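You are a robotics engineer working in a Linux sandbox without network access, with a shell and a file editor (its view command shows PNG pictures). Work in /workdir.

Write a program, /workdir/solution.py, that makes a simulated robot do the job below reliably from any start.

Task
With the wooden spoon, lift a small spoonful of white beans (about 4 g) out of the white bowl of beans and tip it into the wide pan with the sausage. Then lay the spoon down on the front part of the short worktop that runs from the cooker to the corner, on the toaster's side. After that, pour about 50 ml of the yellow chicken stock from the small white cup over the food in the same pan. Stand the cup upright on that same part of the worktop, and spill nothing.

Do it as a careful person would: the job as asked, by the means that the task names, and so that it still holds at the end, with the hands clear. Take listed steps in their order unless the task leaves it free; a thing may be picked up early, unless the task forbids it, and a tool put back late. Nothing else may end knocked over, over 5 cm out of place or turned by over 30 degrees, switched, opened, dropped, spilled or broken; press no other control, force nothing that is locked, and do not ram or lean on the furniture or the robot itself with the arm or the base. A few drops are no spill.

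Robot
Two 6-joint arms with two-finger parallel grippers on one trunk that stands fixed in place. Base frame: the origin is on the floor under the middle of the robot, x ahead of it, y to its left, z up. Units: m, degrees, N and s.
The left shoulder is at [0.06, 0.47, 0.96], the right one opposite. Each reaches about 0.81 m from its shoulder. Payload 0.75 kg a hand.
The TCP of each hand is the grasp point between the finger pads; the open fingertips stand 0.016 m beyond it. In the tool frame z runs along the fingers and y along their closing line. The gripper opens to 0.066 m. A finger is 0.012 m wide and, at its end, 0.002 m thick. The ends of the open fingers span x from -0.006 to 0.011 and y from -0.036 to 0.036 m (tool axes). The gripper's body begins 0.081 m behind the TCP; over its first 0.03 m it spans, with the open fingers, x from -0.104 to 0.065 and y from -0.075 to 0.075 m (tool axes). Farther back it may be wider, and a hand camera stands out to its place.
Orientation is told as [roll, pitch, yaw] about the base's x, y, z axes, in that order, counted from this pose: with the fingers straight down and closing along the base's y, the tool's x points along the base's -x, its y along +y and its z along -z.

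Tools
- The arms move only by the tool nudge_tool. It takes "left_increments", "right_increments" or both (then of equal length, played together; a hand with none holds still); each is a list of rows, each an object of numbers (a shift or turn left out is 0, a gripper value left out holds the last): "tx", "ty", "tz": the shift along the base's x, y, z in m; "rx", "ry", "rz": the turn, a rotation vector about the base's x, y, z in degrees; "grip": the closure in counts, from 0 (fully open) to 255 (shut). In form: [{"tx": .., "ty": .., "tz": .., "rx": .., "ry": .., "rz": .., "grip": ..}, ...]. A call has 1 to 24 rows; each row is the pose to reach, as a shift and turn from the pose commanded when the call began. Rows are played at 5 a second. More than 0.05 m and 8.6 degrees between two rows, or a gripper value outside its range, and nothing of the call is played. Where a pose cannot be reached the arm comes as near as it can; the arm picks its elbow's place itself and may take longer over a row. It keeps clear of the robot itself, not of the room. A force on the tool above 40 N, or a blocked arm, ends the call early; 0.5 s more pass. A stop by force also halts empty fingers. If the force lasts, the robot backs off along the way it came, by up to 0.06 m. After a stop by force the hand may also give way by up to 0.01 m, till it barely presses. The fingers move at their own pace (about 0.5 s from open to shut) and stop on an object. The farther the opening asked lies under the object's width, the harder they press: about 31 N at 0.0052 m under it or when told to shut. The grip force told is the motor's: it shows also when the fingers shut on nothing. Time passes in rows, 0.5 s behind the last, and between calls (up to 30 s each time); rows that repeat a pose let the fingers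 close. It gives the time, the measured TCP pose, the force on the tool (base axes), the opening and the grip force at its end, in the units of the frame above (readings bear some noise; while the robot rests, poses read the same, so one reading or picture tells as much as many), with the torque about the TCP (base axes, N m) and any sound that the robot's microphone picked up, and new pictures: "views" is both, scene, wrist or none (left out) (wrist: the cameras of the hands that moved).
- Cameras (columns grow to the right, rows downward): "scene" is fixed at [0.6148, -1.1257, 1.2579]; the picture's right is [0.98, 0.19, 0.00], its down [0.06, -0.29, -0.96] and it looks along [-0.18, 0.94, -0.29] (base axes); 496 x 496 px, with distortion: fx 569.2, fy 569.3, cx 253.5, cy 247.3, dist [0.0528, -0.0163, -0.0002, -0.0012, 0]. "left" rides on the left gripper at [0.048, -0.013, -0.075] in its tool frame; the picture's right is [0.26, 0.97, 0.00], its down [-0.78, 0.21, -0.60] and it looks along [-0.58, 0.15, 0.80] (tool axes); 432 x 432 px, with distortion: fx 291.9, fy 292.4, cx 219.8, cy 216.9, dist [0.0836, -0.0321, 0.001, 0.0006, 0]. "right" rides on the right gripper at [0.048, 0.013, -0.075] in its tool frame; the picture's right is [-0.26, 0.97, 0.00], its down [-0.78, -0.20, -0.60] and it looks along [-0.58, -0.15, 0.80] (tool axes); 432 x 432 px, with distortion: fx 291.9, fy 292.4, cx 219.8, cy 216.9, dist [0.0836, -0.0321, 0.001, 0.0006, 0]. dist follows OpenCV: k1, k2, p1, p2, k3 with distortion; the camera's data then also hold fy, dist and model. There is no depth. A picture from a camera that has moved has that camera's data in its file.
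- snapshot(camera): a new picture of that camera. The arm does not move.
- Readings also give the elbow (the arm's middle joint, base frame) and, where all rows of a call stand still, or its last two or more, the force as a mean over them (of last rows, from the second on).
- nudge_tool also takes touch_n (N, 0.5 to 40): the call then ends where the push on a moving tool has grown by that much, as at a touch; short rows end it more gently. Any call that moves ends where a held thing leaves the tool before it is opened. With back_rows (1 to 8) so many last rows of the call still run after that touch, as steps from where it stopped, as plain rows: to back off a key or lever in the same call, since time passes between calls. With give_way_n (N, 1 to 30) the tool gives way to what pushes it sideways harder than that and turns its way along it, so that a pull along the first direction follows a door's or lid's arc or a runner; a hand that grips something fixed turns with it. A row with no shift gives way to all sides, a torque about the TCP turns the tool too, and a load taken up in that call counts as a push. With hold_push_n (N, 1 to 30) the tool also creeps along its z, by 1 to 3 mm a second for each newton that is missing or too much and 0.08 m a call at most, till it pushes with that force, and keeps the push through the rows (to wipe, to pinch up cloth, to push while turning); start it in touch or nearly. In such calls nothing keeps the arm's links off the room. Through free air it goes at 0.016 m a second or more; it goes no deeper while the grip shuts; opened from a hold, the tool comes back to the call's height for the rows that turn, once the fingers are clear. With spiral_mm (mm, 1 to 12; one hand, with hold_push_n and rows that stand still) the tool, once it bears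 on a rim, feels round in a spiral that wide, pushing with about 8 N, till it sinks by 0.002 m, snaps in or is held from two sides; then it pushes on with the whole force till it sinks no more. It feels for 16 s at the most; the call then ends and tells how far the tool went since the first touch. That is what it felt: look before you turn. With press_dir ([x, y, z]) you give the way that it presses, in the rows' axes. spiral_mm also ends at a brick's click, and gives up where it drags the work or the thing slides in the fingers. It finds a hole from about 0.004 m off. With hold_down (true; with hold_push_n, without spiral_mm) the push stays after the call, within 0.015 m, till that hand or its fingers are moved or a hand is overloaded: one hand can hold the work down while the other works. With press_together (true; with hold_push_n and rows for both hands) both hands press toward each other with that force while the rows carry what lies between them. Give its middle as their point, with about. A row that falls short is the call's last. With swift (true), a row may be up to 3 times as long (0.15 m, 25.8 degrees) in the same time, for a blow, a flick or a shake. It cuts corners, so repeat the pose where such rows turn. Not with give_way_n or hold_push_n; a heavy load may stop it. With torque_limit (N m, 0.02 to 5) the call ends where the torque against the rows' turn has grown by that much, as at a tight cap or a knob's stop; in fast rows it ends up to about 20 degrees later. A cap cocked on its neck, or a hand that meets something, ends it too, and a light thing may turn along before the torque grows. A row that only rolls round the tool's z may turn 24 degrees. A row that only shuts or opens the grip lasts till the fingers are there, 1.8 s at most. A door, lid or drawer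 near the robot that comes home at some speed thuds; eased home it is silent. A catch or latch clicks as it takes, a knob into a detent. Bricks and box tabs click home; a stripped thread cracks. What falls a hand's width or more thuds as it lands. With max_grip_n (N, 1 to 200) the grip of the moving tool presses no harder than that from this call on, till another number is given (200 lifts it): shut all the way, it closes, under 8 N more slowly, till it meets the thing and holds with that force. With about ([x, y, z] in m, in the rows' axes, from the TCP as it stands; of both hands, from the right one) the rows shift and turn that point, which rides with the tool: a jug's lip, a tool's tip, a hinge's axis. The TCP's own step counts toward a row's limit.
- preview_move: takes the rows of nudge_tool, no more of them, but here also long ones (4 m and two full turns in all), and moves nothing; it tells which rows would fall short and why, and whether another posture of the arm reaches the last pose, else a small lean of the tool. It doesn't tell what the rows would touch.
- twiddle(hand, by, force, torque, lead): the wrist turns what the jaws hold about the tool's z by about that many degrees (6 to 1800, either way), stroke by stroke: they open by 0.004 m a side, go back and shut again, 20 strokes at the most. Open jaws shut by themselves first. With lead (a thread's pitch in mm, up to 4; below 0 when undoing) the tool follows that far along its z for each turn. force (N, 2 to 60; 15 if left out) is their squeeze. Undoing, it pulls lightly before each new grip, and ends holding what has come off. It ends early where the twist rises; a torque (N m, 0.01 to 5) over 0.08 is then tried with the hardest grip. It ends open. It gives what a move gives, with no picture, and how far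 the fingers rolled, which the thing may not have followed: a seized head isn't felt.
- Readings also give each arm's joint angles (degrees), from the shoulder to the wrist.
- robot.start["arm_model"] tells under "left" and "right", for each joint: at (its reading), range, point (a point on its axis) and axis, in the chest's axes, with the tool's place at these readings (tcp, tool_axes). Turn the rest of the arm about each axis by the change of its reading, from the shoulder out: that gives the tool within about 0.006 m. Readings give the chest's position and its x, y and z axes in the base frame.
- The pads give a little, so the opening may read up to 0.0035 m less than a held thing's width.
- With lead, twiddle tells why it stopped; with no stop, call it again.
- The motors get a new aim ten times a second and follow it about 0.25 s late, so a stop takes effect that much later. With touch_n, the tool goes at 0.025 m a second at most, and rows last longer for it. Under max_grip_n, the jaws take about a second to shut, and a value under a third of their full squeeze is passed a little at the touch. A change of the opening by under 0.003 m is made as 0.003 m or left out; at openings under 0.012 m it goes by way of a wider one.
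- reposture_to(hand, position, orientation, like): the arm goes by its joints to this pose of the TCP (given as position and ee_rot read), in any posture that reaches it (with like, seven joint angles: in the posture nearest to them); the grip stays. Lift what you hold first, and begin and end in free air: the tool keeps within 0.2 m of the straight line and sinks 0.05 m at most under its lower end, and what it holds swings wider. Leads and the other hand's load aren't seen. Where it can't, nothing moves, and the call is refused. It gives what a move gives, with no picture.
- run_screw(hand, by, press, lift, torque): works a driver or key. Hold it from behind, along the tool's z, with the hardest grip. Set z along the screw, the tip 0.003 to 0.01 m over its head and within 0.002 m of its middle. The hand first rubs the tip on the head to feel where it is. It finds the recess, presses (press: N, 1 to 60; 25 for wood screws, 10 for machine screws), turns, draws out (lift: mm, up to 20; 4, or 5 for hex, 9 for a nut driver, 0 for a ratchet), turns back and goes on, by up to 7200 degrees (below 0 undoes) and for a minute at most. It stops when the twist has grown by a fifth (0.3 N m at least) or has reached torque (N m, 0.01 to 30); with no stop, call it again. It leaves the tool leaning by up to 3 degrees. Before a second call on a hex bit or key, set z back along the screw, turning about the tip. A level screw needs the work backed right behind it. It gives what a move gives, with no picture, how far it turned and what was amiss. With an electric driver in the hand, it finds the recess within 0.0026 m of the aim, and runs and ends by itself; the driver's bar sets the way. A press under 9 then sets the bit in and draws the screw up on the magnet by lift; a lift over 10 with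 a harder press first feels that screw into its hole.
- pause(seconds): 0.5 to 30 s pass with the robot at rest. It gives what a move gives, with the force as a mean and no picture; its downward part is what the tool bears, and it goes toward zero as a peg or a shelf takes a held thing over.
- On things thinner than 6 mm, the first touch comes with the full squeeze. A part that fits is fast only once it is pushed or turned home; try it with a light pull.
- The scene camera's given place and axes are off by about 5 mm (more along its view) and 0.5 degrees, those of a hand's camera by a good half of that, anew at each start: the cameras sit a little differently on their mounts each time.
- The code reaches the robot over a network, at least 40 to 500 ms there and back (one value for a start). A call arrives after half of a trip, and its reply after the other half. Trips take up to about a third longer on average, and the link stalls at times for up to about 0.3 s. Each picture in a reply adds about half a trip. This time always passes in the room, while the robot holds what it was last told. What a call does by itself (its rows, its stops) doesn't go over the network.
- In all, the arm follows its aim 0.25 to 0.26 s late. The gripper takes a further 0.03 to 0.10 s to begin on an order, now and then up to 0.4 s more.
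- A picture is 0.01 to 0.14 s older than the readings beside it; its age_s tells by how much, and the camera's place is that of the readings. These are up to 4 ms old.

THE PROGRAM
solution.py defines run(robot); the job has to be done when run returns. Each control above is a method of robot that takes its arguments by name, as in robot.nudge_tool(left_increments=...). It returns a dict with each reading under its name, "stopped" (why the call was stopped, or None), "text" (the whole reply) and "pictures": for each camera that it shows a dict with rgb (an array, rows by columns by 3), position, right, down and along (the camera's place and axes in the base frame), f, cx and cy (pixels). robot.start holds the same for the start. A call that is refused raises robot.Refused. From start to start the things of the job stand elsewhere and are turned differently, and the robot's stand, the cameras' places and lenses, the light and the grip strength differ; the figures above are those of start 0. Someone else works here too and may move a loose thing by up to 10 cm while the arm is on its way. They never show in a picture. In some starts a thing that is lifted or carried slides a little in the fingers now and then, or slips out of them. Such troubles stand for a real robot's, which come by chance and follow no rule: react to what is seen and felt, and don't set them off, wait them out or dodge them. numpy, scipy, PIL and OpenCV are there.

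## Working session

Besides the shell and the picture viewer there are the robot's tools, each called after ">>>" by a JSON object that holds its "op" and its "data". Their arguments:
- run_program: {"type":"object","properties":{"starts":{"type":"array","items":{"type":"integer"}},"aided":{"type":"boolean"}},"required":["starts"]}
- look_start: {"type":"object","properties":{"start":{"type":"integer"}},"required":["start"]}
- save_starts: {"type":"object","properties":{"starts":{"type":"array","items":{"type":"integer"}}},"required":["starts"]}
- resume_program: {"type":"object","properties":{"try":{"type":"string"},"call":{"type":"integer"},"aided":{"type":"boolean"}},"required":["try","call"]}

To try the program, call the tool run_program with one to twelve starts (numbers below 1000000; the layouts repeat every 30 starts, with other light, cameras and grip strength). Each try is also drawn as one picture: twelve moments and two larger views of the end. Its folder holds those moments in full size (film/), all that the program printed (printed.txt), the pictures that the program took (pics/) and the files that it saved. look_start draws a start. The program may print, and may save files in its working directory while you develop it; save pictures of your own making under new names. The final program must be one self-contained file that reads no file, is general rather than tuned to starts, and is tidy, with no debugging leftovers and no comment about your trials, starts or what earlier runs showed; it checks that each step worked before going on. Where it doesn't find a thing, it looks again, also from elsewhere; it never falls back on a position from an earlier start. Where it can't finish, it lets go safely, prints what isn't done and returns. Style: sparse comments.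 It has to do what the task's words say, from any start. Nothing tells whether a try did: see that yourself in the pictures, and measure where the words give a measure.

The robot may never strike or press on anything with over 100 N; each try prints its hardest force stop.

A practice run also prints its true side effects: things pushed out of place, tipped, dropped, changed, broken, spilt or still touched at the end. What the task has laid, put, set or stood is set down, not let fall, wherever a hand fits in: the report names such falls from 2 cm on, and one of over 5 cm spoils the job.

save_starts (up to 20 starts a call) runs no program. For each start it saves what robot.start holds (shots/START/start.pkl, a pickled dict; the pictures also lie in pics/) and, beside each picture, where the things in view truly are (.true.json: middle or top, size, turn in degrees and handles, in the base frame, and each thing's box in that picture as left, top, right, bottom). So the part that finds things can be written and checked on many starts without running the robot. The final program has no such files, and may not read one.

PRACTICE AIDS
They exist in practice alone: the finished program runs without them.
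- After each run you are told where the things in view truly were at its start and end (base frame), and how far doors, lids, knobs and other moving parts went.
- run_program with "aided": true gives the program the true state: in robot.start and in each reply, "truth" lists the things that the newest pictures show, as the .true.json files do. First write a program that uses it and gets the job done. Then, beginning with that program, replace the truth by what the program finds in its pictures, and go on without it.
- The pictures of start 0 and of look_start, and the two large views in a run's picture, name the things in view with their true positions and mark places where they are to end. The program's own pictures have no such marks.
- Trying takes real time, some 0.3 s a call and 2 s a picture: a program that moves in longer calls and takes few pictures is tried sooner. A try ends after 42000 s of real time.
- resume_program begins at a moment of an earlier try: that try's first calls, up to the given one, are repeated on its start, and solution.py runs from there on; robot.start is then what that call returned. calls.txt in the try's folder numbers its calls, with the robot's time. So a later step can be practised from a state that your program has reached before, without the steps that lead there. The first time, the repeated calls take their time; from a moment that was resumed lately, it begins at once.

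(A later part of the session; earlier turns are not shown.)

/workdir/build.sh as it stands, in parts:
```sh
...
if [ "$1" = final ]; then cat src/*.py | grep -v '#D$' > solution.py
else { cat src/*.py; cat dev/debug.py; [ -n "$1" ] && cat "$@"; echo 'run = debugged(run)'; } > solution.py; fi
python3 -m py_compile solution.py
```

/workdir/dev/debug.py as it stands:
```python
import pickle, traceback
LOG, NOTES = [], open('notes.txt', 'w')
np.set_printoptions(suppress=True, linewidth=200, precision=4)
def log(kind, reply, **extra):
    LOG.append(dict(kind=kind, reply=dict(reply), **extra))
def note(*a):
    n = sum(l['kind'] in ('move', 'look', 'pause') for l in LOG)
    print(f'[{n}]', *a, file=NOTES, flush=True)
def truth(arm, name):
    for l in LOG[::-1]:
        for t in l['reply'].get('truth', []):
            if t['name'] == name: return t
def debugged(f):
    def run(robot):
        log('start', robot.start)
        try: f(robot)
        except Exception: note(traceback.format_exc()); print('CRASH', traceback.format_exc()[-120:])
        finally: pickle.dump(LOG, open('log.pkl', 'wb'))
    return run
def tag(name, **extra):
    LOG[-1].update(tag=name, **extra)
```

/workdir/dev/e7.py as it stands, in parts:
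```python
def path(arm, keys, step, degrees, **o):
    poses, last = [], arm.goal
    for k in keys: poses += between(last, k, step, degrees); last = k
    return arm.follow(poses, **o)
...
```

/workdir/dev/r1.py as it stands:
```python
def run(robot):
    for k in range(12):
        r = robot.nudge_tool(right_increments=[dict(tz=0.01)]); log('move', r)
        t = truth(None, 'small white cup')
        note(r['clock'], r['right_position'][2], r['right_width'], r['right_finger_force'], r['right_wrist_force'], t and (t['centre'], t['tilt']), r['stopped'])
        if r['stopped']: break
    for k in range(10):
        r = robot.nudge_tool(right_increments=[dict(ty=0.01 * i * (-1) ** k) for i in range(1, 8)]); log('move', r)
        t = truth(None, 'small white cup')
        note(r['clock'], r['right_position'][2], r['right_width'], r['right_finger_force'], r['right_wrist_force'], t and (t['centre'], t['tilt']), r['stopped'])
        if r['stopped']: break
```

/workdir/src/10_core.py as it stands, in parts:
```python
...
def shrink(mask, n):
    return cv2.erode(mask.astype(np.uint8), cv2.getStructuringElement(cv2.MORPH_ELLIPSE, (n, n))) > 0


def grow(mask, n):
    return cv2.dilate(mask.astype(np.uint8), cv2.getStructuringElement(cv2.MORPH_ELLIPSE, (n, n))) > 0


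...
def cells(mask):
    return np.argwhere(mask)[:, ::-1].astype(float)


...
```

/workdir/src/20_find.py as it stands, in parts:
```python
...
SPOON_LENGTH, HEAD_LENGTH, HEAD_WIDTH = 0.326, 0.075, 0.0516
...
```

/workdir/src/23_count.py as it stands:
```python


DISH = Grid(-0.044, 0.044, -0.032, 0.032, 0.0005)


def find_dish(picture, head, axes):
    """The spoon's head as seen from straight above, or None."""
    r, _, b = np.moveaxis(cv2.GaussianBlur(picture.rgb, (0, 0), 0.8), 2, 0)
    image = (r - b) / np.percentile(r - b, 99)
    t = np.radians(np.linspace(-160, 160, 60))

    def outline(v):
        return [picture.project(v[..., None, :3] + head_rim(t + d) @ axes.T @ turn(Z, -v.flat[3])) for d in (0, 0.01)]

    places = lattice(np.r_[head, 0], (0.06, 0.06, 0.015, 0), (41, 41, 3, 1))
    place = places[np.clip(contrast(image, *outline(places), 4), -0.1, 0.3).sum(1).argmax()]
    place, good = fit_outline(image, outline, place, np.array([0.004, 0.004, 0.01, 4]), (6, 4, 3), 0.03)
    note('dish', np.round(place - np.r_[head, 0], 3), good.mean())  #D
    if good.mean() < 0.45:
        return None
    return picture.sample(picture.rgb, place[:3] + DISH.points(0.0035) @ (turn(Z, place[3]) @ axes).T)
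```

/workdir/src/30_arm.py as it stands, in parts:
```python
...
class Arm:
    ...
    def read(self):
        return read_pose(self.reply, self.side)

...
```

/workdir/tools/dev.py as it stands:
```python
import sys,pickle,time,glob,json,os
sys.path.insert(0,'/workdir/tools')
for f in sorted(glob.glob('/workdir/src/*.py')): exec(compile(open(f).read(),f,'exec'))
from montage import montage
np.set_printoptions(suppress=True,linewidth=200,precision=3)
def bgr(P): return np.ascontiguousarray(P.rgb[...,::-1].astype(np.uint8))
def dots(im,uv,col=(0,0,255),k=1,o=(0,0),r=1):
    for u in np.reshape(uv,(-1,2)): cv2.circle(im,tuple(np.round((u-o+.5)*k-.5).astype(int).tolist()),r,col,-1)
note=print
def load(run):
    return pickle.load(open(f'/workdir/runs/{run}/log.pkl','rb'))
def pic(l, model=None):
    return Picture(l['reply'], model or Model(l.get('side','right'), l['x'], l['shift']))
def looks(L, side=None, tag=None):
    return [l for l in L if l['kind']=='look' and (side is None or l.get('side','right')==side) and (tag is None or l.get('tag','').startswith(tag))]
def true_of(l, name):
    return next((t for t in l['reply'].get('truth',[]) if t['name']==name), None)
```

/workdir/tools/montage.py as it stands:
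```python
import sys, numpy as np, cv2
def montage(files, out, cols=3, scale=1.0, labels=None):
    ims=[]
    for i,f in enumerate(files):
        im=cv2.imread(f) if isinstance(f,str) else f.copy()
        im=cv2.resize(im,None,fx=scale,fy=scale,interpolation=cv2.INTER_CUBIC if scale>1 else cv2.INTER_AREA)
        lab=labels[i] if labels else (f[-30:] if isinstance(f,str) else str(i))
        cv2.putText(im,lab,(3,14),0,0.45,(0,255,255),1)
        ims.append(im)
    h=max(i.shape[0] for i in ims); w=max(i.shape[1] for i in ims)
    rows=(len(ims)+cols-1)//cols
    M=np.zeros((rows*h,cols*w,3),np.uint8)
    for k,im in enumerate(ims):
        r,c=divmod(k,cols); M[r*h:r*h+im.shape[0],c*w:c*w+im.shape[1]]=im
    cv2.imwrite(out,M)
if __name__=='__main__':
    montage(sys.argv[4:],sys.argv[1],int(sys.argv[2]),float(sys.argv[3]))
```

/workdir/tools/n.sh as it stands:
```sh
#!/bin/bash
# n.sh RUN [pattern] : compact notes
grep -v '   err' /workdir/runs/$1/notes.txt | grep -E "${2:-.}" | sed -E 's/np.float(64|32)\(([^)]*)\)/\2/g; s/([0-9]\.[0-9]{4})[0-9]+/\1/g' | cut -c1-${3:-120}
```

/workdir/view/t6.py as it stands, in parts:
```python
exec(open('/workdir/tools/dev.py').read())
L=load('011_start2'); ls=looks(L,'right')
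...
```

View /workdir/view/a.png

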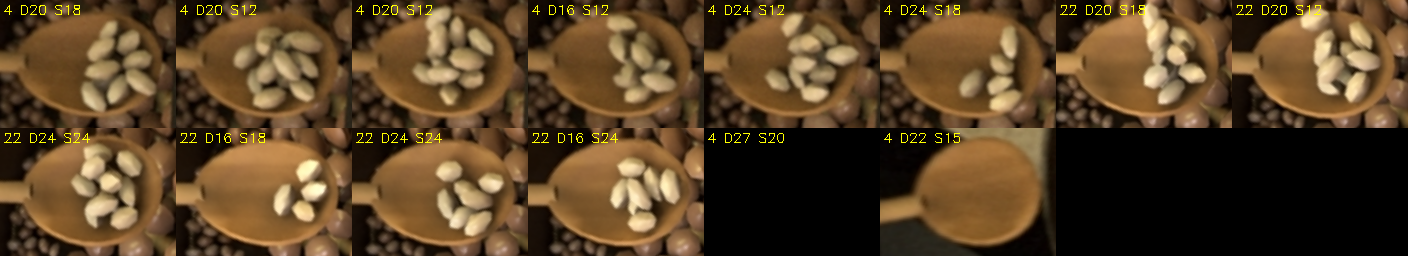

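>>> {"op": "run_program", "data": {"starts": [0,3,7,10], "aided": true}}

```text
start 0: the program ran to its end; ended at 50 s after 38 calls; force stops 0; side effects: wooden spoon was dropped, not set down; picture: runs/023_start0/film.png
truly, at the start (base frame, m): wooden spoon middle [0.402, -0.352, 0.92], turned 93.0 degrees; bean bowl middle [0.532, -0.484, 0.95], turned 83.0 degrees; saute pan middle [0.455, 0.054, 0.967], turned -154.0 degrees; short worktop top [0.52, -0.39, 0.914], turned -90.0 degrees; small white cup middle [0.509, -0.331, 0.95], turned -128.0 degrees; phone middle [0.425, 0.695, 0.918], turned -72.0 degrees
truly, at the end (base frame, m): wooden spoon middle [0.408, -0.373, 0.92], turned 93.0 degrees; bean bowl middle [0.532, -0.484, 0.95], turned 83.0 degrees; saute pan middle [0.455, 0.054, 0.967], turned -154.0 degrees; short worktop top [0.52, -0.39, 0.914], turned -90.0 degrees; small white cup middle [0.509, -0.331, 0.95], turned -128.0 degrees; toaster browning dial middle [0.633, -0.527, 0.952], turned to 100.0 degrees (shut 0.0, open 250.0); salt pig middle [0.701, -0.249, 0.973], turned -108.0 degrees; phone middle [0.425, 0.695, 0.918], turned -72.0 degrees; toaster lever middle [0.746, -0.512, 1.04], slid to -0.0 (shut 0.0, open 0.076); toaster middle [0.777, -0.517, 1.009], turned -98.0 degrees
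truly, parts that move: toaster cancel button slides from 0 (shut) to 2 (open) mm: -0 at the start, -0 to -0 on the way, -0 at the end; toaster browning dial turns from 0 (shut) to 250 (open) degrees: 100 at the start, 100 to 100 on the way, 100 at the end; gadget drawer slides from 0 (shut) to 380 (open) mm: 0 at the start, 0 to 0 on the way, 0 at the end; toaster lever slides from 0 (shut) to 76 (open) mm: -0 at the start, -0 to -0 on the way, -0 at the end
{'extra': 0, 'rate': 2.0, 'lean': 20, 'n': 8, 'D': [0.008, 0.011, 0.014, 0.017], 'S': [20, 28, 34]}
CRASH run_path>.Lost: stopped in row 1 (right hand): the held thing left the tool; the commanded pose is now the measured one

start 3: the program ran to its end; ended at 143 s after 88 calls; force stops 0; side effects: bean bowl was pushed out of place; wooden spoon is still touched; picture: runs/023_start3/film.png
truly, at the start (base frame, m): wooden spoon middle [0.352, -0.352, 0.92], turned 93.0 degrees; bean bowl middle [0.478, -0.44, 0.95], turned -90.0 degrees; saute pan middle [0.405, 0.054, 0.967], turned -154.0 degrees; short worktop top [0.47, -0.39, 0.914], turned -90.0 degrees; small white cup middle [0.525, -0.265, 0.95], turned 1.0 degrees; phone middle [0.375, 0.695, 0.918], turned -72.0 degrees; toaster cancel button middle [0.595, -0.468, 0.952], slid to -0.0 (shut 0.0, open 0.002); saucepan middle [0.626, 0.52, 0.992], turned 142.0 degrees; toaster browning dial middle [0.583, -0.527, 0.952], turned to 100.0 degrees (shut 0.0, open 250.0)
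truly, at the end (base frame, m): wooden spoon middle [0.442, -0.611, 1.044], turned 61.0 degrees; bean bowl middle [0.518, -0.472, 0.95], turned -96.0 degrees; saute pan middle [0.405, 0.054, 0.967], turned -154.0 degrees; short worktop top [0.47, -0.39, 0.914], turned -90.0 degrees; small white cup middle [0.525, -0.265, 0.95], turned 1.0 degrees; toaster browning dial middle [0.583, -0.527, 0.952], turned to 100.0 degrees (shut 0.0, open 250.0); toaster cancel button middle [0.596, -0.468, 0.952], slid to -0.0 (shut 0.0, open 0.002); toaster middle [0.727, -0.517, 1.009], turned -98.0 degrees; microwave stop button middle [0.548, 0.125, 1.49], slid to -0.0 (shut 0.0, open 0.002); microwave time dial middle [0.54, 0.2, 1.487], turned to 0.0 degrees (shut 0.0, open 240.0); microwave start button middle [0.548, 0.08, 1.49], slid to -0.0 (shut 0.0, open 0.002); gadget drawer middle [0.521, -0.368, 0.786], slid to 0.0 (shut 0.0, open 0.38); rear right ring knob middle [0.832, 0.088, 1.135], turned to 0.0 degrees (shut 0.0, open 165.0); cube salt shaker middle [0.676, -0.333, 0.933], turned -86.0 degrees; front right ring knob middle [0.832, 0.014, 1.135], turned to 0.0 degrees (shut 0.0, open 165.0); salt pig middle [0.651, -0.249, 0.973], turned -108.0 degrees
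truly, parts that move: toaster cancel button slides from 0 (shut) to 2 (open) mm: -0 at the start, -0 to -0 on the way, -0 at the end; toaster browning dial turns from 0 (shut) to 250 (open) degrees: 100 at the start, 100 to 100 on the way, 100 at the end; gadget drawer slides from 0 (shut) to 380 (open) mm: 0 at the start, 0 to 0 on the way, 0 at the end; toaster lever slides from 0 (shut) to 76 (open) mm: -0 at the start, -0 to -0 on the way, -0 at the end; microwave start button slides from 0 (shut) to 2 (open) mm: -0 at the start, -0 to -0 on the way, -0 at the end; microwave stop button slides from 0 (shut) to 2 (open) mm: -0 at the start, -0 to -0 on the way, -0 at the end; microwave time dial turns from 0 (shut) to 240 (open) degrees: 0 at the start, 0 to 0 on the way, 0 at the end; oven dial turns from 0 (shut) to 260 (open) degrees: 0 at the start, 0 to 0 on the way, 0 at the end
{'extra': 0, 'rate': 2.0, 'lean': 20, 'n': 8, 'D': [0.008, 0.011, 0.014, 0.017], 'S': [20, 28, 34]}
CRASH 
    raise Trouble('there is no free way to carry the load')
<run_path>.Trouble: there is no free way to carry the load

start 7: the program ran to its end; ended at 566 s after 287 calls; force stops 0; side effects: none; picture: runs/023_start7/film.png
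truly, at the start (base frame, m): wooden spoon middle [0.336, -0.402, 0.92], turned 96.0 degrees; bean bowl middle [0.48, -0.483, 0.95], turned 100.0 degrees; saute pan middle [0.405, 0.054, 0.967], turned -154.0 degrees; short worktop top [0.47, -0.39, 0.914], turned -90.0 degrees; small white cup middle [0.503, -0.285, 0.95], turned -152.0 degrees; phone middle [0.375, 0.695, 0.918], turned -72.0 degrees; toaster cancel button middle [0.595, -0.468, 0.952], slid to -0.0 (shut 0.0, open 0.002); salt pig middle [0.651, -0.249, 0.973], turned -108.0 degrees; saucepan middle [0.626, 0.52, 0.992], turned 142.0 degrees; toaster browning dial middle [0.583, -0.527, 0.952], turned to 100.0 degrees (shut 0.0, open 250.0)
truly, at the end (base frame, m): wooden spoon middle [0.361, -0.344, 0.92], turned 91.0 degrees; bean bowl middle [0.48, -0.483, 0.95], turned 99.0 degrees; saute pan middle [0.405, 0.054, 0.967], turned -154.0 degrees; small white cup middle [0.503, -0.285, 0.95], turned -152.0 degrees; toaster cancel button middle [0.595, -0.468, 0.952], slid to -0.0 (shut 0.0, open 0.002); toaster browning dial middle [0.583, -0.527, 0.952], turned to 100.0 degrees (shut 0.0, open 250.0); salt pig middle [0.651, -0.249, 0.973], turned -108.0 degrees; toaster lever middle [0.696, -0.512, 1.04], slid to -0.0 (shut 0.0, open 0.076); toaster middle [0.727, -0.517, 1.009], turned -98.0 degrees; saucepan middle [0.626, 0.52, 0.992], turned 142.0 degrees
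truly, parts that move: toaster cancel button slides from 0 (shut) to 2 (open) mm: -0 at the start, -0 to -0 on the way, -0 at the end; toaster browning dial turns from 0 (shut) to 250 (open) degrees: 100 at the start, 100 to 100 on the way, 100 at the end; toaster lever slides from 0 (shut) to 76 (open) mm: -0 at the start, -0 to -0 on the way, -0 at the end; gadget drawer slides from 0 (shut) to 380 (open) mm: 0 at the start, 0 to 0 on the way, 0 at the end; front right ring knob turns from 0 (shut) to 165 (open) degrees: 0 at the start, 0 to 0 on the way, 0 at the end; oven light button slides from 0 (shut) to 2 (open) mm: -0 at the start, -0 to -0 on the way, -0 at the end; oven dial turns from 0 (shut) to 260 (open) degrees: 0 at the start, 0 to 0 on the way, 0 at the end; rear right ring knob turns from 0 (shut) to 165 (open) degrees: 0 at the start, 0 to 0 on the way, 0 at the end
{'extra': 0, 'rate': 2.0, 'lean': 20, 'n': 8, 'D': [0.008, 0.011, 0.014, 0.017], 'S': [20, 28, 34]}

start 10: the program ran to its end; ended at 232 s after 131 calls; force stops 0; side effects: wooden spoon is still touched; picture: runs/023_start10/film.png
truly, at the start (base frame, m): wooden spoon middle [0.452, -0.352, 0.92], turned 93.0 degrees; bean bowl middle [0.578, -0.44, 0.95], turned -90.0 degrees; saute pan middle [0.431, 0.054, 0.967], turned -178.0 degrees; short worktop top [0.57, -0.39, 0.914], turned -90.0 degrees; small white cup middle [0.596, -0.179, 0.95], turned 78.0 degrees; phone middle [0.475, 0.695, 0.918], turned -72.0 degrees
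truly, at the end (base frame, m): wooden spoon middle [0.507, -0.562, 1.038], turned 61.0 degrees; bean bowl middle [0.578, -0.44, 0.95], turned -91.0 degrees; saute pan middle [0.431, 0.054, 0.967], turned -178.0 degrees; short worktop top [0.57, -0.39, 0.914], turned -90.0 degrees; small white cup middle [0.596, -0.179, 0.95], turned 78.0 degrees; toaster browning dial middle [0.683, -0.527, 0.952], turned to 100.0 degrees (shut 0.0, open 250.0); toaster cancel button middle [0.695, -0.468, 0.952], slid to -0.0 (shut 0.0, open 0.002); toaster lever middle [0.796, -0.513, 1.04], slid to -0.0 (shut 0.0, open 0.076); toaster middle [0.827, -0.517, 1.009], turned -98.0 degrees; salt pig middle [0.751, -0.249, 0.973], turned -108.0 degrees; rear right ring knob middle [0.932, 0.088, 1.135], turned to 0.0 degrees (shut 0.0, open 165.0); oven dial middle [0.93, 0.184, 1.135], turned to 0.0 degrees (shut 0.0, open 260.0); front right ring knob middle [0.932, 0.014, 1.135], turned to 0.0 degrees (shut 0.0, open 165.0)
truly, parts that move: toaster cancel button slides from 0 (shut) to 2 (open) mm: -0 at the start, -0 to -0 on the way, -0 at the end; toaster browning dial turns from 0 (shut) to 250 (open) degrees: 100 at the start, 100 to 100 on the way, 100 at the end; gadget drawer slides from 0 (shut) to 380 (open) mm: 0 at the start, 0 to 0 on the way, 0 at the end; toaster lever slides from 0 (shut) to 76 (open) mm: -0 at the start, -0 to -0 on the way, -0 at the end; oven dial turns from 0 (shut) to 260 (open) degrees: 0 at the start, 0 to 0 on the way, 0 at the end; rear right ring knob turns from 0 (shut) to 165 (open) degrees: 0 at the start, 0 to 0 on the way, 0 at the end; front right ring knob turns from 0 (shut) to 165 (open) degrees: 0 at the start, 0 to 0 on the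 way, 0 at the end
{'extra': 0, 'rate': 2.0, 'lean': 20, 'n': 8, 'D': [0.008, 0.011, 0.014, 0.017], 'S': [20, 28, 34]}
CRASH 
    raise Trouble('there is no free way to carry the load')
<run_path>.Trouble: there is no free way to carry the load
```

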